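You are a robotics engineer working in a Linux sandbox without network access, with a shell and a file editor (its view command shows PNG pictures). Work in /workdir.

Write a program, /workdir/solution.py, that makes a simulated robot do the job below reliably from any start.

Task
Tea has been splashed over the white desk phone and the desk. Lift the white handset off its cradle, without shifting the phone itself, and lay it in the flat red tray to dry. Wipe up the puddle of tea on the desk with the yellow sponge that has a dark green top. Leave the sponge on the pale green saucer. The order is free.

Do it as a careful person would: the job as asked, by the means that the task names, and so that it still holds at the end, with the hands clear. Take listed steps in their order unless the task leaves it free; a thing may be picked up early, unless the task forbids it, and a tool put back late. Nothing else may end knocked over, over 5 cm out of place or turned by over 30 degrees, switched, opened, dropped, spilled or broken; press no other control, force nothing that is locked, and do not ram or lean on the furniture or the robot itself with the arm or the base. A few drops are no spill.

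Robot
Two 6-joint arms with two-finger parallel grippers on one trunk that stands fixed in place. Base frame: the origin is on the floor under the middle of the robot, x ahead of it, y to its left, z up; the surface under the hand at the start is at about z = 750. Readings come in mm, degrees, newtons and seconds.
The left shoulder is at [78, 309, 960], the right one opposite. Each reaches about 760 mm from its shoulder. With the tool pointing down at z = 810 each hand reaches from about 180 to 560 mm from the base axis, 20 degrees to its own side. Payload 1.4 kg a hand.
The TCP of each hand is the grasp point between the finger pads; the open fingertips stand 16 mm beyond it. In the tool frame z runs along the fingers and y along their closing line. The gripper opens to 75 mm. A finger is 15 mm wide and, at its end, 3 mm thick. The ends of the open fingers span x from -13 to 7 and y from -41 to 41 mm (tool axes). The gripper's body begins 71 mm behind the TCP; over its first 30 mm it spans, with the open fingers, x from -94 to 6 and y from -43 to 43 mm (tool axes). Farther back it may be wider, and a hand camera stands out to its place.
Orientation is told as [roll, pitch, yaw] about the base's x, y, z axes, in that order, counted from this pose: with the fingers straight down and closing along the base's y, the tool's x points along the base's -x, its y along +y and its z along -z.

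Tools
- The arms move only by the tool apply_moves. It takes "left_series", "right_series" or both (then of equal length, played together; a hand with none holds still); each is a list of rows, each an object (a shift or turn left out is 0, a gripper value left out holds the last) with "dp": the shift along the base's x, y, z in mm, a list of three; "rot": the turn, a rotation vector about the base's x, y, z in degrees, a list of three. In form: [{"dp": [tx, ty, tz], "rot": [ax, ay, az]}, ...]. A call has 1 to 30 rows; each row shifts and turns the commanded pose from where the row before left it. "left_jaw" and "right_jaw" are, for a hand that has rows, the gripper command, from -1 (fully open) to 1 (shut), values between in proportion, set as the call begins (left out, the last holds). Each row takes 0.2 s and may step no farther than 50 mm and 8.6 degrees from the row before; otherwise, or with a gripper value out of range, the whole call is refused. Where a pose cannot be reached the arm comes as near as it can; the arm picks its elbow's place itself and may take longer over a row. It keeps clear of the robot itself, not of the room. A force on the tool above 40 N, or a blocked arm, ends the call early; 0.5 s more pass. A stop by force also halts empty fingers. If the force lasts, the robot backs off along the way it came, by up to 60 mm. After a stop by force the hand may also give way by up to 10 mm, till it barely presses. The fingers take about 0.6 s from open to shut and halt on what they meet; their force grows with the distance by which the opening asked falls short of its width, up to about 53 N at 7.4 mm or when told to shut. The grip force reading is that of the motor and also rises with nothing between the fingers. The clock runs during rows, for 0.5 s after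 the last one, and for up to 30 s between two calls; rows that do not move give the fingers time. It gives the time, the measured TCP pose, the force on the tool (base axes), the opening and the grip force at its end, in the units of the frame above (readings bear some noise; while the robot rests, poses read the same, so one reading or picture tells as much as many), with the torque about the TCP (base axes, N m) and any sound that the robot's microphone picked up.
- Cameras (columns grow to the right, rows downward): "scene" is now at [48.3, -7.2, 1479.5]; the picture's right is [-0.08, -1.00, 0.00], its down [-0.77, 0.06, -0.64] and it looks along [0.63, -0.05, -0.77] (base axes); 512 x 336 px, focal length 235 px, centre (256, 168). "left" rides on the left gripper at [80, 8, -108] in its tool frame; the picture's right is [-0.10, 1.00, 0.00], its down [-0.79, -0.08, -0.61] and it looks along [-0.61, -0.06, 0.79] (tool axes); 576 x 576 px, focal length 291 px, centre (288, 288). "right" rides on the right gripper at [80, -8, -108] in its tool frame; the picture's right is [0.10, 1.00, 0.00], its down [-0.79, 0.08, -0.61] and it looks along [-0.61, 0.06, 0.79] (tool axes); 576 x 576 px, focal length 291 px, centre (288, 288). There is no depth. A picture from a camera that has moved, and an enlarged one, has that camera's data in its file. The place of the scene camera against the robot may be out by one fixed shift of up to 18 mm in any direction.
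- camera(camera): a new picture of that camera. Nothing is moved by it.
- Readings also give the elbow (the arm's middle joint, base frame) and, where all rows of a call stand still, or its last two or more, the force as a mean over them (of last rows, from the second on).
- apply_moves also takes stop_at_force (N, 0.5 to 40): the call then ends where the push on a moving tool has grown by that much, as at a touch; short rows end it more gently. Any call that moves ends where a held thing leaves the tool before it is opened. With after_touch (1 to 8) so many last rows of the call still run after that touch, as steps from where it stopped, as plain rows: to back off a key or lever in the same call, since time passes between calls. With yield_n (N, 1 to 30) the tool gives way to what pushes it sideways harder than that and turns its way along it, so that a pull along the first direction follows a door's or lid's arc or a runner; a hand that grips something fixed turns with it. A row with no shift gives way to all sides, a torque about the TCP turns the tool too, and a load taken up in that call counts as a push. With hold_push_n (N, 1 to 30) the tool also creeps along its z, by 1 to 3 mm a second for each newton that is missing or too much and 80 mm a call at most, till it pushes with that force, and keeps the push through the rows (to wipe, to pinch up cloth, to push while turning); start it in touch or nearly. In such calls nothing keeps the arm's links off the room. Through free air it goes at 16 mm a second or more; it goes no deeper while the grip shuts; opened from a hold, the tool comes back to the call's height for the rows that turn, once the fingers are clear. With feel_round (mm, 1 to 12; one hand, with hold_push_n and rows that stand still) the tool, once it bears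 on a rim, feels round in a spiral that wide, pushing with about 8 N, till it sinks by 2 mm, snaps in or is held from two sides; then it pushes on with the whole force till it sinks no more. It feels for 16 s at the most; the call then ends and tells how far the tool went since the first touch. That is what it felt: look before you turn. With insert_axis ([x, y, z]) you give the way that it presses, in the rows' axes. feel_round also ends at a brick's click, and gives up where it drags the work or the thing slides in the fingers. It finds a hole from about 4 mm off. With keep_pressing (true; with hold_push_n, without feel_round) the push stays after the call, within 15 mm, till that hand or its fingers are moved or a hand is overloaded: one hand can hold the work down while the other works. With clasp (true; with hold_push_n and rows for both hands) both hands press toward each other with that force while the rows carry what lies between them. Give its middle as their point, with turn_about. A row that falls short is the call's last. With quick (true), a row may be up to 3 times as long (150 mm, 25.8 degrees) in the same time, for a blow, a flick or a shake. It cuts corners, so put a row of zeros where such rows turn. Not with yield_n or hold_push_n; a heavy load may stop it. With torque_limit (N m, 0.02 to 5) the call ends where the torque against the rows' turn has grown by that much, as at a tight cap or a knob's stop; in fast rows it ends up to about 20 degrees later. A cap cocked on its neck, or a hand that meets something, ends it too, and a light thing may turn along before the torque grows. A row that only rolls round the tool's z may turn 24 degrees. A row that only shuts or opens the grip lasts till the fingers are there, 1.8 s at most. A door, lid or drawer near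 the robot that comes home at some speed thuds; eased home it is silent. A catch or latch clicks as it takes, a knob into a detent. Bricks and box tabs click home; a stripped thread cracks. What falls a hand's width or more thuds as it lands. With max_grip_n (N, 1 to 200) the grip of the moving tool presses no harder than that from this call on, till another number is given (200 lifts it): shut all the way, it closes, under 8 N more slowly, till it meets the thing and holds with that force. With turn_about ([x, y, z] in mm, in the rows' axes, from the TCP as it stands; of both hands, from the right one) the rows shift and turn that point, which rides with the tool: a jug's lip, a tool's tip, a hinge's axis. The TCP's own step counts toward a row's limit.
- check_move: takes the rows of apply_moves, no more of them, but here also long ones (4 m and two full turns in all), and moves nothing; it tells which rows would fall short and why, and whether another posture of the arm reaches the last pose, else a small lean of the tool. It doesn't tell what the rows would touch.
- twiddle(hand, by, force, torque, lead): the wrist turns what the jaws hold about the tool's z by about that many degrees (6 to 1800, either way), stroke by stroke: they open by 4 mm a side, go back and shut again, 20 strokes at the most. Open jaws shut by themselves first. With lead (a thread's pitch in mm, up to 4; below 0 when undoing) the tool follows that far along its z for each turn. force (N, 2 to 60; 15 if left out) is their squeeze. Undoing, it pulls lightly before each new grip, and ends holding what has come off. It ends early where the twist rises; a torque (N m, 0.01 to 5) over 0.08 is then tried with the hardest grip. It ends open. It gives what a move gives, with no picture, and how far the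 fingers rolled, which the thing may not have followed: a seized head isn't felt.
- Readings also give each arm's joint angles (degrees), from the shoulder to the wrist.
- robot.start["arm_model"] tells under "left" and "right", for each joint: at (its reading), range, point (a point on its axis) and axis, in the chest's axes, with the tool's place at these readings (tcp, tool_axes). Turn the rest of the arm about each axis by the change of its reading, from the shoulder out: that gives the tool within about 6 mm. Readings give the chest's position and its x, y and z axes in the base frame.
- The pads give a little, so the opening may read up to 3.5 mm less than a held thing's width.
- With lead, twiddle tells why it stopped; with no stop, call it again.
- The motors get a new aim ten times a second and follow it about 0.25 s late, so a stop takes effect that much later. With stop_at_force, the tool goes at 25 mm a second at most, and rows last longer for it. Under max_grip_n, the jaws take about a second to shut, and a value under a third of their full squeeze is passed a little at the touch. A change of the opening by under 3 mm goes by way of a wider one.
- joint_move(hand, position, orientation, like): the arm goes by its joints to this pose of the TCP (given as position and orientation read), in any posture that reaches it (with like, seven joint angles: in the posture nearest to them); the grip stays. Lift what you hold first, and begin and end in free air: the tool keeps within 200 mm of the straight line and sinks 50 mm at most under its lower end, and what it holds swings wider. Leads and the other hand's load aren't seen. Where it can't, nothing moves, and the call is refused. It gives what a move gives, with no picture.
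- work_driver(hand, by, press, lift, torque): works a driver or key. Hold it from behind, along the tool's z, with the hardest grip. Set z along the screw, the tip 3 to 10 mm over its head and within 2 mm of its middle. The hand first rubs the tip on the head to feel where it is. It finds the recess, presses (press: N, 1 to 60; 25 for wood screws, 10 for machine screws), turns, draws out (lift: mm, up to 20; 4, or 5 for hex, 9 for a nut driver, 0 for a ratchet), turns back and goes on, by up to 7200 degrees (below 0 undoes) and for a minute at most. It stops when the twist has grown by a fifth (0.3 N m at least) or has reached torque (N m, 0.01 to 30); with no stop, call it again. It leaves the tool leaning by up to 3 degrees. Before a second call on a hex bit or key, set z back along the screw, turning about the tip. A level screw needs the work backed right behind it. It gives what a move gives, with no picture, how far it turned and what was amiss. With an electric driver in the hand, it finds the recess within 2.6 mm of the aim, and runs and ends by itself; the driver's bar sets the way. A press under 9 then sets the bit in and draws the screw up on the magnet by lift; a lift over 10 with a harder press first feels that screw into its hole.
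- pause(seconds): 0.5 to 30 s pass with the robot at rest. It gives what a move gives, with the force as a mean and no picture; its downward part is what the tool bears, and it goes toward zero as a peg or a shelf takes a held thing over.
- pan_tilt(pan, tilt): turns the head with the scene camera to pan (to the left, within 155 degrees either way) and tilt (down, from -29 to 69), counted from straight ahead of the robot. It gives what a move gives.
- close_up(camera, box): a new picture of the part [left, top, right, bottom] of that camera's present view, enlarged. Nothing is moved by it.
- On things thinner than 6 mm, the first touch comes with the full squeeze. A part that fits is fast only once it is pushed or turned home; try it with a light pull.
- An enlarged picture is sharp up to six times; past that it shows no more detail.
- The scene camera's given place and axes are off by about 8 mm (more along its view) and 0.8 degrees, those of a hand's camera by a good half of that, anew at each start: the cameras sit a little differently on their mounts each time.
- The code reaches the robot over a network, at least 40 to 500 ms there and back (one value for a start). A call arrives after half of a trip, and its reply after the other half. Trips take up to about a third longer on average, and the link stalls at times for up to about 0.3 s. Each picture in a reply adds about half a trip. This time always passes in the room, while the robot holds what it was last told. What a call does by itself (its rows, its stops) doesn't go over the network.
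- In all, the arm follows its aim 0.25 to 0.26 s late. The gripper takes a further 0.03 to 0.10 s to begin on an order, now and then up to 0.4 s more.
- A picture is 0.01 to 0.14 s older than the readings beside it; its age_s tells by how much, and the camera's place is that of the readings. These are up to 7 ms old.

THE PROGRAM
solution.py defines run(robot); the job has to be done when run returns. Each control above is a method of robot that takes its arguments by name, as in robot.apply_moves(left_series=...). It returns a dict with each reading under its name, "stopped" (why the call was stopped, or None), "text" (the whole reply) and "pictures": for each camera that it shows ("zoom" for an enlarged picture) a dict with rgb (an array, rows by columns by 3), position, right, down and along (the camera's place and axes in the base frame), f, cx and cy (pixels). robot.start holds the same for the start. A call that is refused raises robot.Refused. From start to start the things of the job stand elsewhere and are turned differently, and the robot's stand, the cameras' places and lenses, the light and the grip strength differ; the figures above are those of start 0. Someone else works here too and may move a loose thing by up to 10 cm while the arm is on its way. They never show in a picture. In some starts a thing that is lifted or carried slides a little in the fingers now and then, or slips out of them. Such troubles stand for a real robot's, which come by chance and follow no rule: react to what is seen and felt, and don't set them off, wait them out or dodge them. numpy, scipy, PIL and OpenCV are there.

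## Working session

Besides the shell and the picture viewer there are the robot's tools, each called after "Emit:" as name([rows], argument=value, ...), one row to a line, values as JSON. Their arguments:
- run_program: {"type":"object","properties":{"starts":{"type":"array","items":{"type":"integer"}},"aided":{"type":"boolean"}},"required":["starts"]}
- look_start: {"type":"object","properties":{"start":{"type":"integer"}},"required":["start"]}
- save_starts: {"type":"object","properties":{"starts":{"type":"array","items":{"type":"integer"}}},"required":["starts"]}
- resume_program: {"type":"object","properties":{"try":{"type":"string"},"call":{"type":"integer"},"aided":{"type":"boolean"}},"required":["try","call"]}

Start 0 reads:
time: 0.0
left_position: [279.6, 438.5, 988.3]
left_orientation: [0.7, 0.0, 0.1]
left_contact_force: [-0.7, 0.6, 0.5]
left_wrist_torque: [0.02, -0.02, -0.03]
left_finger_gap: 75.0
left_finger_force: 0.0
left_joint angles: [-27.4, 5.2, 0.0, 97.2, 77.2, 90.6, -27.3]
left_elbow: [98.6, 321.4, 1223.1]
right_position: [301.7, -141.0, 998.2]
right_orientation: [0.6, -0.1, 0.2]
right_contact_force: [0.6, -0.4, 0.1]
right_wrist_torque: [0.04, -0.02, 0.01]
right_finger_gap: 75.0
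right_finger_force: 0.0
right_joint angles: [28.9, 11.8, 0.0, 87.3, 80.5, 89.5, 28.7]
right_elbow: [122.9, -265.0, 1220.3]
chest position: [0.1, 0.0, 960.2]
chest axes: [[1.0, -0.0002, 0.0], [0.0002, 1.0, 0.0], [0.0, 0.0, 1.0]]
head pan, tilt: [-4.4, 50.5]
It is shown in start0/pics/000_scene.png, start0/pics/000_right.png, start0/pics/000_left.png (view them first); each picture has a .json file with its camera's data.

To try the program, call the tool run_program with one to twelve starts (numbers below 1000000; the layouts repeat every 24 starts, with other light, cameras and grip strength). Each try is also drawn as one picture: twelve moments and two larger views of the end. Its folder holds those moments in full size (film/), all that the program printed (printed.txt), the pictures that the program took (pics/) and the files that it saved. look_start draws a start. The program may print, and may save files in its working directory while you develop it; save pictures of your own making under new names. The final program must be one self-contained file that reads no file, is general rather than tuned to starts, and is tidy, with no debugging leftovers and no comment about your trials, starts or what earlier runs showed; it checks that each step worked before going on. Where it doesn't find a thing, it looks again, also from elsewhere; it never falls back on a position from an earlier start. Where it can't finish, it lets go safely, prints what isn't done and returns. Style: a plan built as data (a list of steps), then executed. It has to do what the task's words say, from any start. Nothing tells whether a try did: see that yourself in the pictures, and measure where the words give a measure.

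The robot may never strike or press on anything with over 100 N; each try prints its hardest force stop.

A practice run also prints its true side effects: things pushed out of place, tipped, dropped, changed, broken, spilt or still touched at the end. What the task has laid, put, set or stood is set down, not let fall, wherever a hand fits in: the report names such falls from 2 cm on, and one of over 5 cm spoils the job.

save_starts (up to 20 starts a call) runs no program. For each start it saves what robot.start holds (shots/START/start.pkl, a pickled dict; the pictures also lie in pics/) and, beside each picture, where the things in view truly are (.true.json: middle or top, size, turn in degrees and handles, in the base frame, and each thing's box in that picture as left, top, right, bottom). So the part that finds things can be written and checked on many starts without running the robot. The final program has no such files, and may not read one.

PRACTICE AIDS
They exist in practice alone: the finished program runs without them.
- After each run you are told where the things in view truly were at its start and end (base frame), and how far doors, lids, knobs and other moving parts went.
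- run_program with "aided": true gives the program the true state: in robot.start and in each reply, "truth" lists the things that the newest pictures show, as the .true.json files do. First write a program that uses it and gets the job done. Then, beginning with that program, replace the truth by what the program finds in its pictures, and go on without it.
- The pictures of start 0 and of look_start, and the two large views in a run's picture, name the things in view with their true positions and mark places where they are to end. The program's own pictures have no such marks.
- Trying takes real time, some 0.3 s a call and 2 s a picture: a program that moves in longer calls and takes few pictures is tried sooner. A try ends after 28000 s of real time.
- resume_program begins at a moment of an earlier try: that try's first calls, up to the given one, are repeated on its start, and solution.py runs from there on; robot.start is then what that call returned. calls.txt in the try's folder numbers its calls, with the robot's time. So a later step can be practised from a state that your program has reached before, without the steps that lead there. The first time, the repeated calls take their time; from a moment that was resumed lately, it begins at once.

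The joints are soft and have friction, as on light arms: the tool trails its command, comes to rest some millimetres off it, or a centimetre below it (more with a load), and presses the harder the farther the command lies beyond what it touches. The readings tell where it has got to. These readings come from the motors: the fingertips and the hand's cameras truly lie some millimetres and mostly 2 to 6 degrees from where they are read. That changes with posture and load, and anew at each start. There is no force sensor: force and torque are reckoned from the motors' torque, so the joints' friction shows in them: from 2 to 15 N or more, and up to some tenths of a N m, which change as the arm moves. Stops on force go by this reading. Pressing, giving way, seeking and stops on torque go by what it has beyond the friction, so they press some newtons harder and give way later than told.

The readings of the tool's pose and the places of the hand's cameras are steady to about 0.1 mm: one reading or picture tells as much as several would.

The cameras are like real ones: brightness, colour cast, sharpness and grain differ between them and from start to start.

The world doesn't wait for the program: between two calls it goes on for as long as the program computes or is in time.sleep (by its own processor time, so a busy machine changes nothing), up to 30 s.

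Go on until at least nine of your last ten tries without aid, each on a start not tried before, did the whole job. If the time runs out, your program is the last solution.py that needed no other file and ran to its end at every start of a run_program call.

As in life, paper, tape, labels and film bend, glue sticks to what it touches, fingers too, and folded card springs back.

```bash
cd /workdir; ls -laR . | head -50; cat start0/pics/*.json; nproc; python3 -c "import cv2, scipy, numpy; print(cv2.__version__, scipy.__version__, numpy.__version__)"
```

```text
.:
total 16
drwxr-xr-x  4 agent agent 4096 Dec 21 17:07 .
drwxr-xr-x 22 root  root  4096 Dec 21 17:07 ..
drwxr-xr-x  2 agent agent 4096 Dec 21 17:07 pics
drwxr-xr-x  3 agent agent 4096 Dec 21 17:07 start0

./pics:
total 8
drwxr-xr-x 2 agent agent 4096 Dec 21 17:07 .
drwxr-xr-x 4 agent agent 4096 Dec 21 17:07 ..

./start0:
total 12
drwxr-xr-x 3 agent agent 4096 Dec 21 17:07 .
drwxr-xr-x 4 agent agent 4096 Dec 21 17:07 ..
drwxr-xr-x 2 agent agent 4096 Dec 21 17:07 pics

./start0/pics:
total 1088
drwxr-xr-x 2 agent agent   4096 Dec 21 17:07 .
drwxr-xr-x 3 agent agent   4096 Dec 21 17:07 ..
-rw-r--r-- 1 agent agent    195 Jan  1  1970 000_left.json
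-rw-r--r-- 1 agent agent 423354 Jan  1  1970 000_left.png
-rw-r--r-- 1 agent agent    196 Jan  1  1970 000_right.json
-rw-r--r-- 1 agent agent 411634 Jan  1  1970 000_right.png
-rw-r--r-- 1 agent agent    194 Jan  1  1970 000_scene.json
-rw-r--r-- 1 agent agent 253751 Jan  1  1970 000_scene.png
{"position": [199.7, 444.4, 1095.2], "right": [0.0966, 0.9953, 0.0124], "down": [0.7861, -0.084, 0.6123], "along": [0.6104, -0.0494, -0.7905], "f": 290.8, "cx": 288.0, "cy": 288.0, "age_s": 0.04}{"position": [220.9, -149.8, 1105.1], "right": [-0.0995, 0.995, 0.0102], "down": [0.7855, 0.0723, 0.6145], "along": [0.6107, 0.0691, -0.7888], "f": 290.8, "cx": 288.0, "cy": 288.0, "age_s": 0.031}{"position": [48.3, -7.2, 1479.5], "right": [-0.0761, -0.9971, 0.0], "down": [-0.7696, 0.0587, -0.6358], "along": [0.634, -0.0484, -0.7718], "f": 234.8, "cx": 256.0, "cy": 168.0, "age_s": 0.017}2
4.12.0 1.16.1 2.3.5
```

View /workdir/start0/pics/000_scene.png

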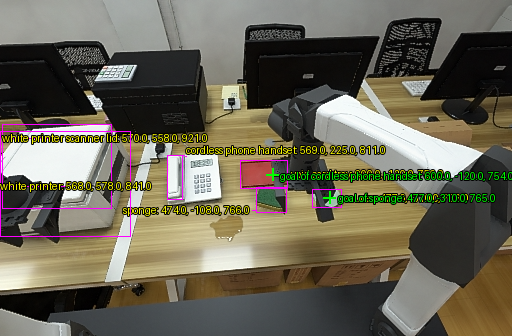

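View /workdir/start0/pics/000_right.png

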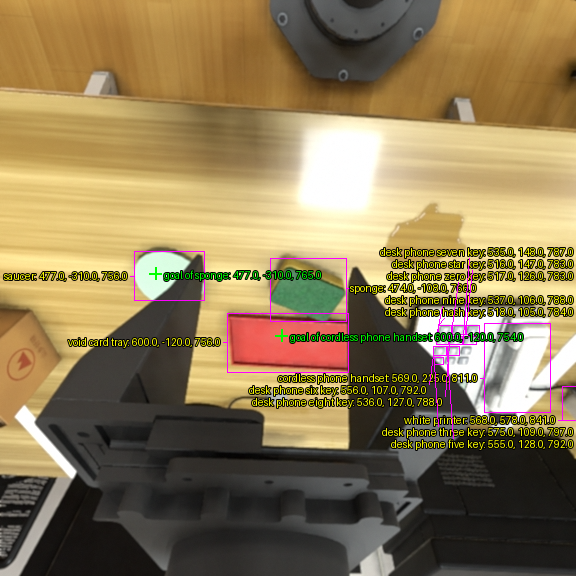

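View /workdir/start0/pics/000_left.png

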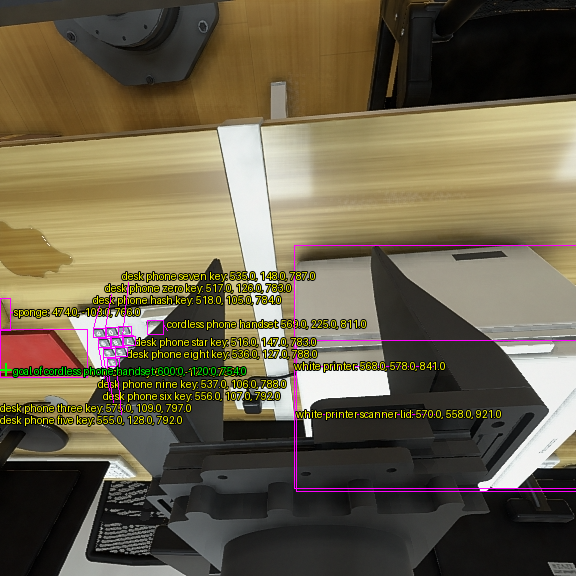

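Emit:
save_starts(starts=[0,1,2,3,4,5,6,7,8,9,10,11])

```text
shots/0: start.pkl, pics/000_scene.true.json, pics/000_right.true.json, pics/000_left.true.json
shots/1: start.pkl, pics/000_scene.true.json, pics/000_right.true.json, pics/000_left.true.json
shots/2: start.pkl, pics/000_scene.true.json, pics/000_right.true.json, pics/000_left.true.json
shots/3: start.pkl, pics/000_scene.true.json, pics/000_right.true.json, pics/000_left.true.json
shots/4: start.pkl, pics/000_scene.true.json, pics/000_right.true.json, pics/000_left.true.json
shots/5: start.pkl, pics/000_scene.true.json, pics/000_right.true.json, pics/000_left.true.json
shots/6: start.pkl, pics/000_scene.true.json, pics/000_right.true.json, pics/000_left.true.json
shots/7: start.pkl, pics/000_scene.true.json, pics/000_right.true.json, pics/000_left.true.json
shots/8: start.pkl, pics/000_scene.true.json, pics/000_right.true.json, pics/000_left.true.json
shots/9: start.pkl, pics/000_scene.true.json, pics/000_right.true.json, pics/000_left.true.json
shots/10: start.pkl, pics/000_scene.true.json, pics/000_right.true.json, pics/000_left.true.json
shots/11: start.pkl, pics/000_scene.true.json, pics/000_right.true.json, pics/000_left.true.json
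```

```bash
cd /workdir; ls shots/0 shots/0/pics; cat shots/0/pics/000_scene.true.json; echo; cat shots/0/pics/000_right.true.json; echo; python3 -c "
import pickle
s=pickle.load(open('shots/0/start.pkl','rb'))
for k,v in s.items():
    if k=='pictures':
        for c,p in v.items(): print(c,{a:(b if a!='rgb' else b.shape) for a,b in p.items()})
    else: print(k,':',v)
"
```

```text
shots/0:
pics
start.pkl

shots/0/pics:
000_left.json
000_left.png
000_left.true.json
000_right.json
000_right.png
000_right.true.json
000_scene.json
000_scene.png
000_scene.true.json
{"time_s": 0.0, "things": [{"name": "cordless phone handset", "centre": [569.0, 225.0, 811.0], "size": [46.0, 164.0, 36.0], "yaw": -87.0, "tilt": 13, "foot_top_z": [775.0, 847.0], "box": [167, 155, 182, 199]}, {"name": "void card tray bed", "top": [600.0, -120.0, 754.0], "size": [208.0, 108.0], "yaw": -90.0}, {"name": "sponge", "centre": [474.0, -108.0, 766.0], "corners": [[518.0, -77.0, 779.0], [462.0, -55.0, 753.0], [430.0, -139.0, 753.0], [486.0, -161.0, 753.0]], "top_z": 782.0, "box": [256, 187, 286, 212]}, {"name": "saucer", "centre": [477.0, -310.0, 756.0], "size": [100.0, 100.0, 12.0], "yaw": 61.0, "tilt": 0, "foot_top_z": [750.0, 762.0], "box": [312, 189, 341, 207]}, {"name": "white printer scanner lid", "centre": [570.0, 558.0, 921.0], "handles": [[409.0, 592.0, 924.0]], "moves": "turns", "axis": [1.0, 0.03, 0.0], "pivot": [573.0, 434.0, 922.0], "now": -0.0, "shut_open": [0.0, 80.0], "box": [2, 124, 111, 208]}, {"name": "white printer", "centre": [568.0, 578.0, 841.0], "size": [310.0, 300.0, 183.0], "yaw": -178.0, "tilt": 0, "foot_top_z": [750.0, 933.0], "box": [0, 131, 130, 236]}, {"name": "void card tray", "centre": [600.0, -120.0, 756.0], "size": [220.0, 120.0, 12.0], "yaw": -90.0, "tilt": 0, "foot_top_z":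 [750.0, 762.0], "box": [240, 160, 287, 188]}, {"name": "desk phone hash key", "centre": [518.0, 105.0, 784.0], "handles": [[518.0, 105.0, 786.0]], "moves": "slides", "axis": [0.22, -0.01, -0.98], "now": -0.0, "shut_open": [0.0, 2.0]}, {"name": "desk phone nine key", "centre": [537.0, 106.0, 788.0], "handles": [[537.0, 106.0, 791.0]], "moves": "slides", "axis": [0.22, -0.01, -0.98], "now": -0.0, "shut_open": [0.0, 2.0]}, {"name": "desk phone zero key", "centre": [517.0, 126.0, 783.0], "handles": [[517.0, 126.0, 786.0]], "moves": "slides", "axis": [0.22, -0.01, -0.98], "now": -0.0, "shut_open": [0.0, 2.0]}, {"name": "desk phone six key", "centre": [556.0, 107.0, 792.0], "handles": [[555.0, 108.0, 795.0]], "moves": "slides", "axis": [0.22, -0.01, -0.98], "now": -0.0, "shut_open": [0.0, 2.0]}, {"name": "desk phone eight key", "centre": [536.0, 127.0, 788.0], "handles": [[535.0, 127.0, 790.0]], "moves": "slides", "axis": [0.22, -0.01, -0.98], "now": -0.0, "shut_open": [0.0, 2.0]}, {"name": "desk phone star key", "centre": [516.0, 147.0, 783.0], "handles": [[515.0, 147.0, 785.0]], "moves": "slides", "axis": [0.22, -0.01, -0.98], "now": -0.0, "shut_open": [0.0, 2.0]}, {"name": "desk phone three key", "centre": [575.0, 109.0, 797.0], "handles": [[574.0, 109.0, 799.0]], "moves": "slides", "axis": [0.22, -0.01, -0.98], "now": -0.0, "shut_open": [0.0, 2.0]}, {"name": "desk phone five key", "centre": [555.0, 128.0, 792.0], "handles": [[554.0, 128.0, 794.0]], "moves": "slides", "axis": [0.22, -0.01, -0.98], "now": -0.0, "shut_open": [0.0, 2.0]}, {"name": "desk phone seven key", "centre": [535.0, 148.0, 787.0], "handles": [[534.0, 148.0, 790.0]], "moves": "slides", "axis": [0.22, -0.01, -0.98], "now": -0.0, "shut_open": [0.0, 2.0]}]}
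{"time_s": 0.0, "things": [{"name": "cordless phone handset", "centre": [569.0, 225.0, 811.0], "size": [46.0, 164.0, 36.0], "yaw": -87.0, "tilt": 13, "foot_top_z": [775.0, 847.0], "box": [484, 323, 550, 412]}, {"name": "void card tray bed", "top": [600.0, -120.0, 754.0], "size": [208.0, 108.0], "yaw": -90.0}, {"name": "sponge", "centre": [474.0, -108.0, 766.0], "corners": [[518.0, -77.0, 779.0], [462.0, -55.0, 753.0], [430.0, -139.0, 753.0], [486.0, -161.0, 753.0]], "top_z": 782.0, "box": [270, 258, 346, 321]}, {"name": "saucer", "centre": [477.0, -310.0, 756.0], "size": [100.0, 100.0, 12.0], "yaw": 61.0, "tilt": 0, "foot_top_z": [750.0, 762.0], "box": [134, 251, 204, 300]}, {"name": "white printer scanner lid", "centre": [570.0, 558.0, 921.0], "handles": [[409.0, 592.0, 924.0]], "moves": "turns", "axis": [1.0, 0.03, 0.0], "pivot": [573.0, 434.0, 922.0], "now": -0.0, "shut_open": [0.0, 80.0]}, {"name": "white printer", "centre": [568.0, 578.0, 841.0], "size": [310.0, 300.0, 183.0], "yaw": -178.0, "tilt": 0, "foot_top_z": [750.0, 933.0], "box": [562, 386, 576, 420]}, {"name": "void card tray", "centre": [600.0, -120.0, 756.0], "size": [220.0, 120.0, 12.0], "yaw": -90.0, "tilt": 0, "foot_top_z": [750.0, 762.0], "box": [227, 313, 348, 372]}, {"name": "desk phone hash key", "centre": [518.0, 105.0, 784.0], "handles": [[518.0, 105.0, 786.0]], "moves": "slides", "axis": [0.22, -0.01, -0.98], "now": -0.0, "shut_open": [0.0, 2.0], "box": [438, 325, 451, 334]}, {"name": "desk phone nine key", "centre": [537.0, 106.0, 788.0], "handles": [[537.0, 106.0, 791.0]], "moves": "slides", "axis": [0.22, -0.01, -0.98], "now": -0.0, "shut_open": [0.0, 2.0], "box": [436, 336, 448, 344]}, {"name": "desk phone zero key", "centre": [517.0, 126.0, 783.0], "handles": [[517.0, 126.0, 786.0]], "moves":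 "slides", "axis": [0.22, -0.01, -0.98], "now": -0.0, "shut_open": [0.0, 2.0], "box": [452, 325, 465, 334]}, {"name": "desk phone six key", "centre": [556.0, 107.0, 792.0], "handles": [[555.0, 108.0, 795.0]], "moves": "slides", "axis": [0.22, -0.01, -0.98], "now": -0.0, "shut_open": [0.0, 2.0], "box": [433, 346, 446, 355]}, {"name": "desk phone eight key", "centre": [536.0, 127.0, 788.0], "handles": [[535.0, 127.0, 790.0]], "moves": "slides", "axis": [0.22, -0.01, -0.98], "now": -0.0, "shut_open": [0.0, 2.0], "box": [449, 336, 462, 344]}, {"name": "desk phone star key", "centre": [516.0, 147.0, 783.0], "handles": [[515.0, 147.0, 785.0]], "moves": "slides", "axis": [0.22, -0.01, -0.98], "now": -0.0, "shut_open": [0.0, 2.0], "box": [466, 325, 479, 334]}, {"name": "desk phone three key", "centre": [575.0, 109.0, 797.0], "handles": [[574.0, 109.0, 799.0]], "moves": "slides", "axis": [0.22, -0.01, -0.98], "now": -0.0, "shut_open": [0.0, 2.0], "box": [434, 357, 443, 364]}, {"name": "desk phone five key", "centre": [555.0, 128.0, 792.0], "handles": [[554.0, 128.0, 794.0]], "moves": "slides", "axis": [0.22, -0.01, -0.98], "now": -0.0, "shut_open": [0.0, 2.0], "box": [447, 346, 459, 355]}, {"name": "desk phone seven key", "centre": [535.0, 148.0, 787.0], "handles": [[534.0, 148.0, 790.0]], "moves": "slides", "axis": [0.22, -0.01, -0.98], "now": -0.0, "shut_open": [0.0, 2.0], "box": [463, 336, 476, 344]}]}
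stopped : None
text : time: 0.0
left_position: [279.6, 438.5, 988.3]
left_orientation: [0.7, 0.0, 0.1]
left_contact_force: [-0.7, 0.6, 0.5]
left_wrist_torque: [0.02, -0.02, -0.03]
left_finger_gap: 75.0
left_finger_force: 0.0
left_joint angles: [-27.4, 5.2, 0.0, 97.2, 77.2, 90.6, -27.3]
left_elbow: [98.6, 321.4, 1223.1]
right_position: [301.7, -141.0, 998.2]
right_orientation: [0.6, -0.1, 0.2]
right_contact_force: [0.6, -0.4, 0.1]
right_wrist_torque: [0.04, -0.02, 0.01]
right_finger_gap: 75.0
right_finger_force: 0.0
right_joint angles: [28.9, 11.8, 0.0, 87.3, 80.5, 89.5, 28.7]
right_elbow: [122.9, -265.0, 1220.3]
chest position: [0.1, 0.0, 960.2]
chest axes: [[1.0, -0.0002, 0.0], [0.0002, 1.0, 0.0], [0.0, 0.0, 1.0]]
head pan, tilt: [-4.4, 50.5]
time : 0.0
left_position : [279.6, 438.5, 988.3]
left_orientation : [0.7, 0.0, 0.1]
left_contact_force : [-0.7, 0.6, 0.5]
left_wrist_torque : [0.02, -0.02, -0.03]
left_finger_gap : 75.0
left_finger_force : 0.0
left_joint angles : [-27.4, 5.2, 0.0, 97.2, 77.2, 90.6, -27.3]
left_elbow : [98.6, 321.4, 1223.1]
right_position : [301.7, -141.0, 998.2]
right_orientation : [0.6, -0.1, 0.2]
right_contact_force : [0.6, -0.4, 0.1]
right_wrist_torque : [0.04, -0.02, 0.01]
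right_finger_gap : 75.0
right_finger_force : 0.0
right_joint angles : [28.9, 11.8, 0.0, 87.3, 80.5, 89.5, 28.7]
right_elbow : [122.9, -265.0, 1220.3]
chest position : [0.1, 0.0, 960.2]
chest axes : [[1.0, -0.0002, 0.0], [0.0002, 1.0, 0.0], [0.0, 0.0, 1.0]]
head pan, tilt : [-4.4, 50.5]
scene {'position': array([  48.3,   -7.2, 1479.5]), 'right': array([-0.0761, -0.9971,  0.    ]), 'down': array([-0.7696,  0.0587, -0.6358]), 'along': array([ 0.634 , -0.0484, -0.7718]), 'f': 234.8, 'cx': 256.0, 'cy': 168.0, 'age_s': 0.017, 'rgb': (336, 512, 3)}
right {'position': array([ 220.9, -149.8, 1105.1]), 'right': array([-0.0995,  0.995 ,  0.0102]), 'down': array([0.7855, 0.0723, 0.6145]), 'along': array([ 0.6107,  0.0691, -0.7888]), 'f': 290.8, 'cx': 288.0, 'cy': 288.0, 'age_s': 0.031, 'rgb': (576, 576, 3)}
left {'position': array([ 199.7,  444.4, 1095.2]), 'right': array([0.0966, 0.9953, 0.0124]), 'down': array([ 0.7861, -0.084 ,  0.6123]), 'along': array([ 0.6104, -0.0494, -0.7905]), 'f': 290.8, 'cx': 288.0, 'cy': 288.0, 'age_s': 0.04, 'rgb': (576, 576, 3)}
arm_model : {'left': {'at': [-27.42, 5.24, 0.0, 97.23, 77.2, 90.57, -27.3], 'range': [[-148.0, 173.0], [-88.0, 118.0], [0.0, 0.0], [2.0, 175.0], [-88.0, 88.0], [2.0, 178.0], [-118.0, 118.0]], 'point': [[60.0, 300.0, -40.9], [77.8, 309.2, 0.0], [77.8, 309.2, 0.0], [99.2, 320.3, 262.9], [323.0, 436.4, 268.6], [358.4, 454.8, 194.8], [323.4, 437.0, 159.3]], 'axis': [[0.0, 0.0, -1.0], [-0.4605, 0.8877, 0.0], [0.0, 0.0, 0.0], [-0.4605, 0.8877, 0.0], [-0.4605, 0.8877, 0.0], [0.8876, 0.4605, 0.0058], [-0.0005, -0.0115, 0.9999]], 'slides': [False, False, False, False, False, False, False], 'tcp': [279.5, 438.5, 28.3], 'tool_axes': [[-1.0, -0.0021, -0.0006], [-0.0021, 0.9999, 0.0115], [0.0005, 0.0115, -0.9999]]}, 'right': {'at': [28.91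, 11.83, 0.0, 87.35, 80.49, 89.55, 28.74], 'range': [[-148.0, 173.0], [-88.0, 118.0], [0.0, 0.0], [2.0, 175.0], [-88.0, 88.0], [2.0, 178.0], [-118.0, 118.0]], 'point': [[60.0, -300.0, -40.9], [77.5, -290.3, 0.0], [77.5, -290.3, 0.0], [124.9, -264.1, 258.4], [345.0, -142.6, 278.5], [380.0, -123.3, 204.8], [345.4, -142.1, 169.2]], 'axis': [[0.0, 0.0, 1.0], [-0.4834, 0.8754, 0.0], [0.0, 0.0, 0.0], [-0.4834, 0.8754, 0.0], [-0.4834, 0.8754, 0.0], [-0.8754, -0.4834, -0.0057], [0.0012, 0.0097, -1.0]], 'slides': [False, False, False, False, False, False, False], 'tcp': [301.6, -140.9, 38.2], 'tool_axes': [[-1.0, -0.003, -0.0012], [-0.003, 1.0, 0.0096], [0.0012, 0.0097, -1.0]]}}
```

Emit:
save_starts(starts=[12,13,14,15,16,17,18,19,20,21,22,23])

```text
shots/12: start.pkl, pics/000_scene.true.json, pics/000_right.true.json, pics/000_left.true.json
shots/13: start.pkl, pics/000_scene.true.json, pics/000_right.true.json, pics/000_left.true.json
shots/14: start.pkl, pics/000_scene.true.json, pics/000_right.true.json, pics/000_left.true.json
shots/15: start.pkl, pics/000_scene.true.json, pics/000_right.true.json, pics/000_left.true.json
shots/16: start.pkl, pics/000_scene.true.json, pics/000_right.true.json, pics/000_left.true.json
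shots/17: start.pkl, pics/000_scene.true.json, pics/000_right.true.json, pics/000_left.true.json
shots/18: start.pkl, pics/000_scene.true.json, pics/000_right.true.json, pics/000_left.true.json
shots/19: start.pkl, pics/000_scene.true.json, pics/000_right.true.json, pics/000_left.true.json
shots/20: start.pkl, pics/000_scene.true.json, pics/000_right.true.json, pics/000_left.true.json
shots/21: start.pkl, pics/000_scene.true.json, pics/000_right.true.json, pics/000_left.true.json
shots/22: start.pkl, pics/000_scene.true.json, pics/000_right.true.json, pics/000_left.true.json
shots/23: start.pkl, pics/000_scene.true.json, pics/000_right.true.json, pics/000_left.true.json
```

```bash
cd /workdir; mkdir -p dev; cat > dev/sheet.py <<'E'
import pickle,numpy as np,cv2,json,sys
def sheet(ims,cols):
    h,w=ims[0].shape[:2]
    while len(ims)%cols: ims.append(np.zeros_like(ims[0]))
    return np.vstack([np.hstack(ims[i:i+cols]) for i in range(0,len(ims),cols)])
if __name__=='__main__':
  for b in range(2):
    ims=[]
    for i in range(b*12,b*12+12):
        s=pickle.load(open(f'shots/{i}/start.pkl','rb'))
        im=s['pictures']['scene']['rgb'][:,:,::-1].copy()
        cv2.putText(im,str(i),(5,20),0,0.7,(0,0,255),2)
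        ims.append(im)
        T={}
        for c in('scene','left','right'):
            for t in json.load(open(f'shots/{i}/pics/000_{c}.true.json'))['things']: T[t['name']]=t
        print(i,s['left_position'],s['right_position'],s['head pan, tilt'],s['chest position'])
        for n,t in T.items():
            if 'key' in n or 'lid' in n or 'bed' in n: continue
            print('    ',n,t.get('centre'),t.get('size'),t.get('yaw'),t.get('tilt'),t.get('foot_top_z'),t.get('corners',''),t.get('top_z',''))
    cv2.imwrite(f'dev/sheet{b}.png',sheet(ims,3))
E
python3 dev/sheet.py
```

```text
0 [279.6, 438.5, 988.3] [301.7, -141.0, 998.2] [-4.4, 50.5] [0.1, 0.0, 960.2]
     cordless phone handset [569.0, 225.0, 811.0] [46.0, 164.0, 36.0] -87.0 13 [775.0, 847.0]  
     sponge [474.0, -108.0, 766.0] None None None None [[518.0, -77.0, 779.0], [462.0, -55.0, 753.0], [430.0, -139.0, 753.0], [486.0, -161.0, 753.0]] 782.0
     saucer [477.0, -310.0, 756.0] [100.0, 100.0, 12.0] 61.0 0 [750.0, 762.0]  
     white printer [568.0, 578.0, 841.0] [310.0, 300.0, 183.0] -178.0 0 [750.0, 933.0]  
     void card tray [600.0, -120.0, 756.0] [220.0, 120.0, 12.0] -90.0 0 [750.0, 762.0]  
1 [375.0, 452.1, 939.7] [333.8, -209.5, 990.4] [-27.5, 65.5] [0.0, -0.1, 960.2]
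     cordless phone handset [569.0, 175.0, 811.0] [46.0, 164.0, 36.0] -87.0 13 [775.0, 847.0]  
     sponge [466.0, -146.0, 766.0] None None None None [[495.0, -191.0, 753.0], [497.0, -102.0, 753.0], [437.0, -101.0, 767.0], [435.0, -190.0, 779.0]] 782.0
     saucer [409.0, -453.0, 756.0] [100.0, 100.0, 12.0] -31.0 0 [750.0, 762.0]  
     white printer [568.0, 528.0, 841.0] [310.0, 300.0, 183.0] -178.0 0 [750.0, 933.0]  
     void card tray [600.0, -170.0, 756.0] [220.0, 120.0, 12.0] -90.0 0 [750.0, 762.0]  
     white printer cord [689.0, 308.0, 762.0] None None None None [[720.0, 265.0, 777.0], [673.0, 381.0, 770.0], [673.0, 381.0, 770.0], [690.0, 262.0, 766.0]] 783.0
2 [342.9, 503.4, 939.7] [357.8, -166.8, 939.3] [-0.1, 67.6] [0.0, 0.0, 960.2]
     cordless phone handset [569.0, 275.0, 811.0] [46.0, 164.0, 36.0] -87.0 13 [775.0, 847.0]  
     sponge [388.0, -154.0, 766.0] None None None None [[438.0, -173.0, 753.0], [386.0, -100.0, 753.0], [337.0, -135.0, 753.0], [390.0, -208.0, 779.0]] 782.0
     saucer [393.0, -300.0, 756.0] [100.0, 100.0, 12.0] 56.0 0 [750.0, 762.0]  
     white printer [568.0, 628.0, 841.0] [310.0, 300.0, 183.0] -178.0 0 [750.0, 933.0]  
     void card tray [600.0, -70.0, 756.0] [220.0, 120.0, 12.0] -90.0 0 [750.0, 762.0]  
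     white printer cord [689.0, 408.0, 762.0] None None None None [[720.0, 365.0, 777.0], [673.0, 481.0, 770.0], [673.0, 481.0, 770.0], [690.0, 362.0, 766.0]] 783.0
3 [285.4, 429.2, 1010.7] [298.7, -147.5, 975.3] [-19.0, 65.2] [-0.0, -0.2, 960.0]
     cordless phone handset [569.0, 225.0, 811.0] [46.0, 164.0, 36.0] -87.0 13 [775.0, 847.0]  
     sponge [341.0, -88.0, 766.0] None None None None [[387.0, -60.0, 779.0], [332.0, -35.0, 753.0], [295.0, -117.0, 753.0], [350.0, -141.0, 753.0]] 782.0
     saucer [324.0, -397.0, 756.0] [100.0, 100.0, 12.0] -134.0 0 [750.0, 762.0]  
     white printer [568.0, 578.0, 841.0] [310.0, 300.0, 183.0] -178.0 0 [750.0, 933.0]  
     void card tray [600.0, -120.0, 756.0] [220.0, 120.0, 12.0] -90.0 0 [750.0, 762.0]  
4 [285.0, 430.2, 1006.9] [395.2, -293.4, 938.2] [-6.8, 60.4] [-0.2, 0.0, 960.0]
     cordless phone handset [569.0, 225.0, 811.0] [46.0, 164.0, 36.0] -87.0 13 [775.0, 847.0]  
     sponge [299.0, -159.0, 766.0] None None None None [[353.0, -156.0, 753.0], [317.0, -108.0, 753.0], [245.0, -162.0, 767.0], [281.0, -210.0, 753.0]] 782.0
     saucer [361.0, -312.0, 756.0] [100.0, 100.0, 12.0] -47.0 0 [750.0, 762.0]  
     void card tray [600.0, -120.0, 756.0] [220.0, 120.0, 12.0] -90.0 0 [750.0, 762.0]  
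     white printer [568.0, 578.0, 841.0] [310.0, 300.0, 183.0] -178.0 0 [750.0, 933.0]  
     sales monitor signal lead [809.0, -247.0, 810.0] None None None None [[871.0, -297.0, 908.0], [770.0, -155.0, 754.0], [769.0, -162.0, 755.0], [871.0, -297.0, 908.0]] 908.0
5 [297.0, 408.2, 986.9] [367.6, -258.8, 938.5] [-14.7, 60.2] [0.1, 0.1, 960.0]
     cordless phone handset [519.0, 175.0, 811.0] [46.0, 164.0, 36.0] -87.0 13 [775.0, 847.0]  
     sponge [290.0, -131.0, 766.0] None None None None [[342.0, -147.0, 753.0], [324.0, -89.0, 767.0], [238.0, -115.0, 779.0], [256.0, -173.0, 753.0]] 782.0
     saucer [456.0, -403.0, 756.0] [100.0, 100.0, 12.0] -20.0 0 [750.0, 762.0]  
     void card tray [550.0, -170.0, 756.0] [220.0, 120.0, 12.0] -90.0 0 [750.0, 762.0]  
     white printer [518.0, 528.0, 841.0] [310.0, 300.0, 183.0] -178.0 0 [750.0, 933.0]  
6 [330.4, 524.3, 940.3] [305.2, -133.0, 1008.3] [8.1, 67.4] [0.1, -0.0, 959.9]
     cordless phone handset [569.0, 275.0, 811.0] [46.0, 164.0, 36.0] -87.0 13 [775.0, 847.0]  
     sponge [353.0, -44.0, 766.0] None None None None [[406.0, -52.0, 767.0], [340.0, 8.0, 779.0], [300.0, -36.0, 753.0], [366.0, -96.0, 753.0]] 782.0
     saucer [388.0, -260.0, 756.0] [100.0, 100.0, 12.0] 126.0 0 [750.0, 762.0]  
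     white printer [568.0, 628.0, 841.0] [310.0, 300.0, 183.0] -178.0 0 [750.0, 933.0]  
     void card tray [600.0, -70.0, 756.0] [220.0, 120.0, 12.0] -90.0 0 [750.0, 762.0]  
     white printer cord [689.0, 408.0, 762.0] None None None None [[720.0, 365.0, 777.0], [673.0, 481.0, 770.0], [673.0, 481.0, 770.0], [690.0, 362.0, 766.0]] 783.0
7 [357.9, 482.5, 940.8] [320.5, -230.2, 938.1] [4.6, 54.9] [0.0, -0.1, 960.1]
     cordless phone handset [569.0, 225.0, 811.0] [46.0, 164.0, 36.0] -87.0 13 [775.0, 847.0]  
     sponge [438.0, -157.0, 766.0] None None None None [[487.0, -180.0, 767.0], [477.0, -120.0, 753.0], [389.0, -135.0, 753.0], [399.0, -194.0, 753.0]] 782.0
     saucer [399.0, -330.0, 756.0] [100.0, 100.0, 12.0] 68.0 0 [750.0, 762.0]  
     white printer [568.0, 578.0, 841.0] [310.0, 300.0, 183.0] -178.0 0 [750.0, 933.0]  
     void card tray [600.0, -120.0, 756.0] [220.0, 120.0, 12.0] -90.0 0 [750.0, 762.0]  
     white printer cord [689.0, 358.0, 762.0] None None None None [[720.0, 315.0, 777.0], [673.0, 431.0, 770.0], [673.0, 431.0, 770.0], [690.0, 312.0, 766.0]] 783.0
8 [297.5, 405.9, 960.3] [329.3, -303.7, 984.3] [-15.5, 55.3] [-0.2, -0.2, 960.0]
     cordless phone handset [569.0, 175.0, 811.0] [46.0, 164.0, 36.0] -87.0 13 [775.0, 847.0]  
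     sponge [337.0, -210.0, 766.0] None None None None [[371.0, -252.0, 753.0], [363.0, -163.0, 753.0], [303.0, -168.0, 767.0], [311.0, -257.0, 779.0]] 782.0
     saucer [424.0, -391.0, 756.0] [100.0, 100.0, 12.0] -37.0 0 [750.0, 762.0]  
     white printer [568.0, 528.0, 841.0] [310.0, 300.0, 183.0] -178.0 0 [750.0, 933.0]  
     void card tray [600.0, -170.0, 756.0] [220.0, 120.0, 12.0] -90.0 0 [750.0, 762.0]  
9 [282.5, 434.3, 979.7] [296.0, -153.7, 983.3] [-14.8, 57.2] [0.1, -0.0, 960.0]
     cordless phone handset [569.0, 225.0, 811.0] [46.0, 164.0, 36.0] -87.0 13 [775.0, 847.0]  
     sponge [298.0, -61.0, 766.0] None None None None [[337.0, -24.0, 753.0], [279.0, -11.0, 767.0], [259.0, -98.0, 779.0], [317.0, -111.0, 753.0]] 782.0
     saucer [308.0, -361.0, 756.0] [100.0, 100.0, 12.0] 62.0 0 [750.0, 762.0]  
     white printer [568.0, 578.0, 841.0] [310.0, 300.0, 183.0] -178.0 0 [750.0, 933.0]  
     void card tray [600.0, -120.0, 756.0] [220.0, 120.0, 12.0] -90.0 0 [750.0, 762.0]  
10 [280.0, 437.4, 985.3] [300.8, -143.3, 1006.2] [-8.9, 50.5] [-0.2, 0.1, 959.9]
     cordless phone handset [569.0, 225.0, 811.0] [46.0, 164.0, 36.0] -87.0 13 [775.0, 847.0]  
     sponge [396.0, -100.0, 766.0] None None None None [[449.0, -90.0, 753.0], [367.0, -55.0, 767.0], [343.0, -110.0, 753.0], [425.0, -145.0, 753.0]] 782.0
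     saucer [454.0, -325.0, 756.0] [100.0, 100.0, 12.0] -49.0 0 [750.0, 762.0]  
     white printer [568.0, 578.0, 841.0] [310.0, 300.0, 183.0] -178.0 0 [750.0, 933.0]  
     void card tray [600.0, -120.0, 756.0] [220.0, 120.0, 12.0] -90.0 0 [750.0, 762.0]  
11 [284.8, 434.0, 955.4] [346.9, -186.7, 938.4] [-14.1, 62.0] [0.0, -0.2, 959.9]
     cordless phone handset [569.0, 225.0, 811.0] [46.0, 164.0, 36.0] -87.0 13 [775.0, 847.0]  
     sponge [409.0, -141.0, 766.0] None None None None [[458.0, -164.0, 767.0], [448.0, -104.0, 753.0], [360.0, -119.0, 753.0], [370.0, -178.0, 753.0]] 782.0
     saucer [523.0, -354.0, 756.0] [100.0, 100.0, 12.0] -153.0 0 [750.0, 762.0]  
     void card tray [600.0, -120.0, 756.0] [220.0, 120.0, 12.0] -90.0 0 [750.0, 762.0]  
     white printer [568.0, 578.0, 841.0] [310.0, 300.0, 183.0] -178.0 0 [750.0, 933.0]  
12 [338.2, 512.0, 943.4] [292.0, -162.1, 1015.2] [5.7, 68.8] [-0.1, -0.0, 960.0]
     cordless phone handset [519.0, 275.0, 811.0] [46.0, 164.0, 36.0] -87.0 13 [775.0, 847.0]  
     sponge [245.0, -89.0, 766.0] None None None None [[292.0, -115.0, 753.0], [251.0, -35.0, 753.0], [198.0, -63.0, 753.0], [239.0, -143.0, 767.0]] 782.0
     saucer [359.0, -281.0, 756.0] [100.0, 100.0, 12.0] -59.0 0 [750.0, 762.0]  
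     white printer [518.0, 628.0, 841.0] [310.0, 300.0, 183.0] -178.0 0 [750.0, 933.0]  
     white printer cord [639.0, 408.0, 762.0] None None None None [[670.0, 365.0, 777.0], [623.0, 481.0, 770.0], [623.0, 481.0, 770.0], [640.0, 362.0, 766.0]] 783.0
     void card tray [550.0, -70.0, 756.0] [220.0, 120.0, 12.0] -90.0 0 [750.0, 762.0]  
     desk phone [528.0, 210.0, 787.0] [184.0, 188.0, 71.0] -87.0 1 [750.0, 825.0]  
13 [337.8, 508.2, 939.5] [347.7, -187.3, 938.8] [-6.3, 68.2] [0.1, -0.1, 959.8]
     cordless phone handset [569.0, 275.0, 811.0] [46.0, 164.0, 36.0] -87.0 13 [775.0, 847.0]  
     sponge [337.0, -109.0, 766.0] None None None None [[391.0, -115.0, 767.0], [322.0, -57.0, 779.0], [283.0, -103.0, 753.0], [352.0, -161.0, 753.0]] 782.0
     saucer [434.0, -297.0, 756.0] [100.0, 100.0, 12.0] 70.0 0 [750.0, 762.0]  
     white printer [568.0, 628.0, 841.0] [310.0, 300.0, 183.0] -178.0 0 [750.0, 933.0]  
     void card tray [600.0, -70.0, 756.0] [220.0, 120.0, 12.0] -90.0 0 [750.0, 762.0]  
     white printer cord [689.0, 408.0, 762.0] None None None None [[720.0, 365.0, 777.0], [673.0, 481.0, 770.0], [673.0, 481.0, 770.0], [690.0, 362.0, 766.0]] 783.0
14 [356.6, 485.9, 941.0] [285.6, -171.4, 1005.1] [-12.9, 51.4] [-0.1, 0.1, 959.9]
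     cordless phone handset [569.0, 225.0, 811.0] [46.0, 164.0, 36.0] -87.0 13 [775.0, 847.0]  
     sponge [333.0, -91.0, 766.0] None None None None [[385.0, -104.0, 753.0], [325.0, -38.0, 767.0], [281.0, -79.0, 753.0], [341.0, -144.0, 753.0]] 782.0
     saucer [368.0, -361.0, 756.0] [100.0, 100.0, 12.0] 180.0 0 [750.0, 762.0]  
     white printer [568.0, 578.0, 841.0] [310.0, 300.0, 183.0] -178.0 0 [750.0, 933.0]  
     white printer cord [689.0, 358.0, 762.0] None None None None [[720.0, 315.0, 777.0], [673.0, 431.0, 770.0], [673.0, 431.0, 770.0], [690.0, 312.0, 766.0]] 783.0
     void card tray [600.0, -120.0, 756.0] [220.0, 120.0, 12.0] -90.0 0 [750.0, 762.0]  
     desk phone [578.0, 160.0, 787.0] [184.0, 188.0, 71.0] -87.0 1 [750.0, 825.0]  
15 [372.5, 466.1, 942.9] [342.8, -245.7, 938.4] [-19.4, 49.4] [-0.0, -0.1, 960.0]
     cordless phone handset [569.0, 175.0, 811.0] [46.0, 164.0, 36.0] -87.0 13 [775.0, 847.0]  
     sponge [451.0, -135.0, 766.0] None None None None [[504.0, -129.0, 779.0], [465.0, -83.0, 767.0], [397.0, -142.0, 753.0], [437.0, -187.0, 767.0]] 782.0
     saucer [522.0, -385.0, 756.0] [100.0, 100.0, 12.0] 23.0 0 [750.0, 762.0]  
     white printer [568.0, 528.0, 841.0] [310.0, 300.0, 183.0] -178.0 0 [750.0, 933.0]  
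     void card tray [600.0, -170.0, 756.0] [220.0, 120.0, 12.0] -90.0 0 [750.0, 762.0]  
     white printer cord [689.0, 308.0, 762.0] None None None None [[720.0, 265.0, 777.0], [673.0, 381.0, 770.0], [673.0, 381.0, 770.0], [690.0, 262.0, 766.0]] 783.0
16 [341.4, 506.3, 938.8] [353.7, -173.7, 939.0] [2.8, 53.6] [0.1, -0.0, 959.9]
     cordless phone handset [569.0, 275.0, 811.0] [46.0, 164.0, 36.0] -87.0 13 [775.0, 847.0]  
     sponge [341.0, -163.0, 766.0] None None None None [[393.0, -151.0, 779.0], [349.0, -110.0, 753.0], [289.0, -176.0, 753.0], [333.0, -216.0, 767.0]] 782.0
     saucer [529.0, -276.0, 756.0] [100.0, 100.0, 12.0] 36.0 0 [750.0, 762.0]  
     white printer [568.0, 628.0, 841.0] [310.0, 300.0, 183.0] -178.0 0 [750.0, 933.0]  
     void card tray [600.0, -70.0, 756.0] [220.0, 120.0, 12.0] -90.0 0 [750.0, 762.0]  
     white printer cord [689.0, 408.0, 762.0] None None None None [[720.0, 365.0, 777.0], [673.0, 481.0, 770.0], [673.0, 481.0, 770.0], [690.0, 362.0, 766.0]] 783.0
17 [299.8, 396.2, 936.9] [314.9, -239.2, 938.4] [-12.8, 68.0] [0.2, 0.1, 960.0]
     cordless phone handset [519.0, 175.0, 811.0] [46.0, 164.0, 36.0] -87.0 13 [775.0, 847.0]  
     sponge [332.0, -201.0, 766.0] None None None None [[368.0, -161.0, 753.0], [309.0, -152.0, 753.0], [295.0, -241.0, 767.0], [355.0, -250.0, 753.0]] 782.0
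     saucer [334.0, -418.0, 756.0] [100.0, 100.0, 12.0] -80.0 0 [750.0, 762.0]  
     white printer [518.0, 528.0, 841.0] [310.0, 300.0, 183.0] -178.0 0 [750.0, 933.0]  
     void card tray [550.0, -170.0, 756.0] [220.0, 120.0, 12.0] -90.0 0 [750.0, 762.0]  
     white printer cord [639.0, 308.0, 762.0] None None None None [[670.0, 265.0, 777.0], [623.0, 381.0, 770.0], [623.0, 381.0, 770.0], [640.0, 262.0, 766.0]] 783.0
18 [287.0, 422.0, 973.7] [281.1, -178.9, 1002.0] [-23.5, 57.2] [0.1, -0.1, 959.8]
     cordless phone handset [569.0, 225.0, 811.0] [46.0, 164.0, 36.0] -87.0 13 [775.0, 847.0]  
     sponge [350.0, -154.0, 766.0] None None None None [[399.0, -177.0, 753.0], [353.0, -100.0, 767.0], [301.0, -131.0, 753.0], [347.0, -208.0, 753.0]] 782.0
     saucer [432.0, -419.0, 756.0] [100.0, 100.0, 12.0] -83.0 0 [750.0, 762.0]  
     white printer [568.0, 578.0, 841.0] [310.0, 300.0, 183.0] -178.0 0 [750.0, 933.0]  
     void card tray [600.0, -120.0, 756.0] [220.0, 120.0, 12.0] -90.0 0 [750.0, 762.0]  
19 [347.6, 497.6, 940.7] [332.2, -213.7, 977.1] [-11.1, 55.3] [-0.1, 0.1, 960.0]
     cordless phone handset [569.0, 225.0, 811.0] [46.0, 164.0, 36.0] -87.0 13 [775.0, 847.0]  
     sponge [443.0, -94.0, 766.0] None None None None [[497.0, -98.0, 753.0], [426.0, -43.0, 767.0], [389.0, -90.0, 753.0], [460.0, -145.0, 753.0]] 782.0
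     saucer [339.0, -264.0, 756.0] [100.0, 100.0, 12.0] -140.0 0 [750.0, 762.0]  
     white printer [568.0, 578.0, 841.0] [310.0, 300.0, 183.0] -178.0 0 [750.0, 933.0]  
     void card tray [600.0, -120.0, 756.0] [220.0, 120.0, 12.0] -90.0 0 [750.0, 762.0]  
     white printer cord [689.0, 358.0, 762.0] None None None None [[720.0, 315.0, 777.0], [673.0, 431.0, 770.0], [673.0, 431.0, 770.0], [690.0, 312.0, 766.0]] 783.0
20 [278.8, 441.1, 1009.1] [289.0, -166.1, 984.7] [-18.8, 46.5] [0.2, 0.0, 959.9]
     cordless phone handset [569.0, 225.0, 811.0] [46.0, 164.0, 36.0] -87.0 13 [775.0, 847.0]  
     sponge [457.0, -110.0, 766.0] None None None None [[508.0, -93.0, 753.0], [461.0, -56.0, 753.0], [406.0, -127.0, 767.0], [453.0, -164.0, 753.0]] 782.0
     saucer [378.0, -273.0, 756.0] [100.0, 100.0, 12.0] 149.0 0 [750.0, 762.0]  
     white printer [568.0, 578.0, 841.0] [310.0, 300.0, 183.0] -178.0 0 [750.0, 933.0]  
     void card tray [600.0, -120.0, 756.0] [220.0, 120.0, 12.0] -90.0 0 [750.0, 762.0]  
21 [337.4, 512.7, 941.6] [313.3, -111.4, 976.9] [-4.7, 49.4] [-0.1, 0.0, 960.0]
     cordless phone handset [519.0, 275.0, 811.0] [46.0, 164.0, 36.0] -87.0 13 [775.0, 847.0]  
     sponge [376.0, -109.0, 766.0] None None None None [[429.0, -102.0, 753.0], [349.0, -62.0, 753.0], [322.0, -116.0, 753.0], [402.0, -156.0, 767.0]] 782.0
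     saucer [355.0, -248.0, 756.0] [100.0, 100.0, 12.0] 169.0 0 [750.0, 762.0]  
     white printer [518.0, 628.0, 841.0] [310.0, 300.0, 183.0] -178.0 0 [750.0, 933.0]  
     void card tray [550.0, -70.0, 756.0] [220.0, 120.0, 12.0] -90.0 0 [750.0, 762.0]  
     white printer cord [639.0, 408.0, 762.0] None None None None [[670.0, 365.0, 777.0], [623.0, 481.0, 770.0], [623.0, 481.0, 770.0], [640.0, 362.0, 766.0]] 783.0
22 [336.6, 510.4, 939.8] [348.4, -184.4, 938.6] [-13.2, 60.2] [0.0, 0.0, 959.9]
     cordless phone handset [569.0, 275.0, 811.0] [46.0, 164.0, 36.0] -87.0 13 [775.0, 847.0]  
     sponge [419.0, -72.0, 766.0] None None None None [[468.0, -49.0, 753.0], [416.0, -18.0, 767.0], [370.0, -95.0, 779.0], [422.0, -126.0, 753.0]] 782.0
     saucer [323.0, -320.0, 756.0] [100.0, 100.0, 12.0] 72.0 0 [750.0, 762.0]  
     white printer [568.0, 628.0, 841.0] [310.0, 300.0, 183.0] -178.0 0 [750.0, 933.0]  
     void card tray [600.0, -70.0, 756.0] [220.0, 120.0, 12.0] -90.0 0 [750.0, 762.0]  
     white printer cord [689.0, 408.0, 762.0] None None None None [[720.0, 365.0, 777.0], [673.0, 481.0, 770.0], [673.0, 481.0, 770.0], [690.0, 362.0, 766.0]] 783.0
23 [373.7, 451.0, 938.5] [299.2, -256.5, 1011.5] [2.4, 59.9] [0.1, -0.1, 960.0]
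     cordless phone handset [569.0, 175.0, 811.0] [46.0, 164.0, 36.0] -87.0 13 [775.0, 847.0]  
     sponge [369.0, -222.0, 766.0] None None None None [[421.0, -207.0, 753.0], [335.0, -180.0, 753.0], [317.0, -237.0, 753.0], [403.0, -264.0, 767.0]] 782.0
     saucer [509.0, -374.0, 756.0] [100.0, 100.0, 12.0] -50.0 0 [750.0, 762.0]  
     white printer [568.0, 528.0, 841.0] [310.0, 300.0, 183.0] -178.0 0 [750.0, 933.0]  
     white printer cord [689.0, 308.0, 762.0] None None None None [[720.0, 265.0, 777.0], [673.0, 381.0, 770.0], [673.0, 381.0, 770.0], [690.0, 262.0, 766.0]] 783.0
     void card tray [600.0, -170.0, 756.0] [220.0, 120.0, 12.0] -90.0 0 [750.0, 762.0]  
     desk phone [578.0, 110.0, 787.0] [184.0, 188.0, 71.0] -87.0 1 [750.0, 825.0]  
```

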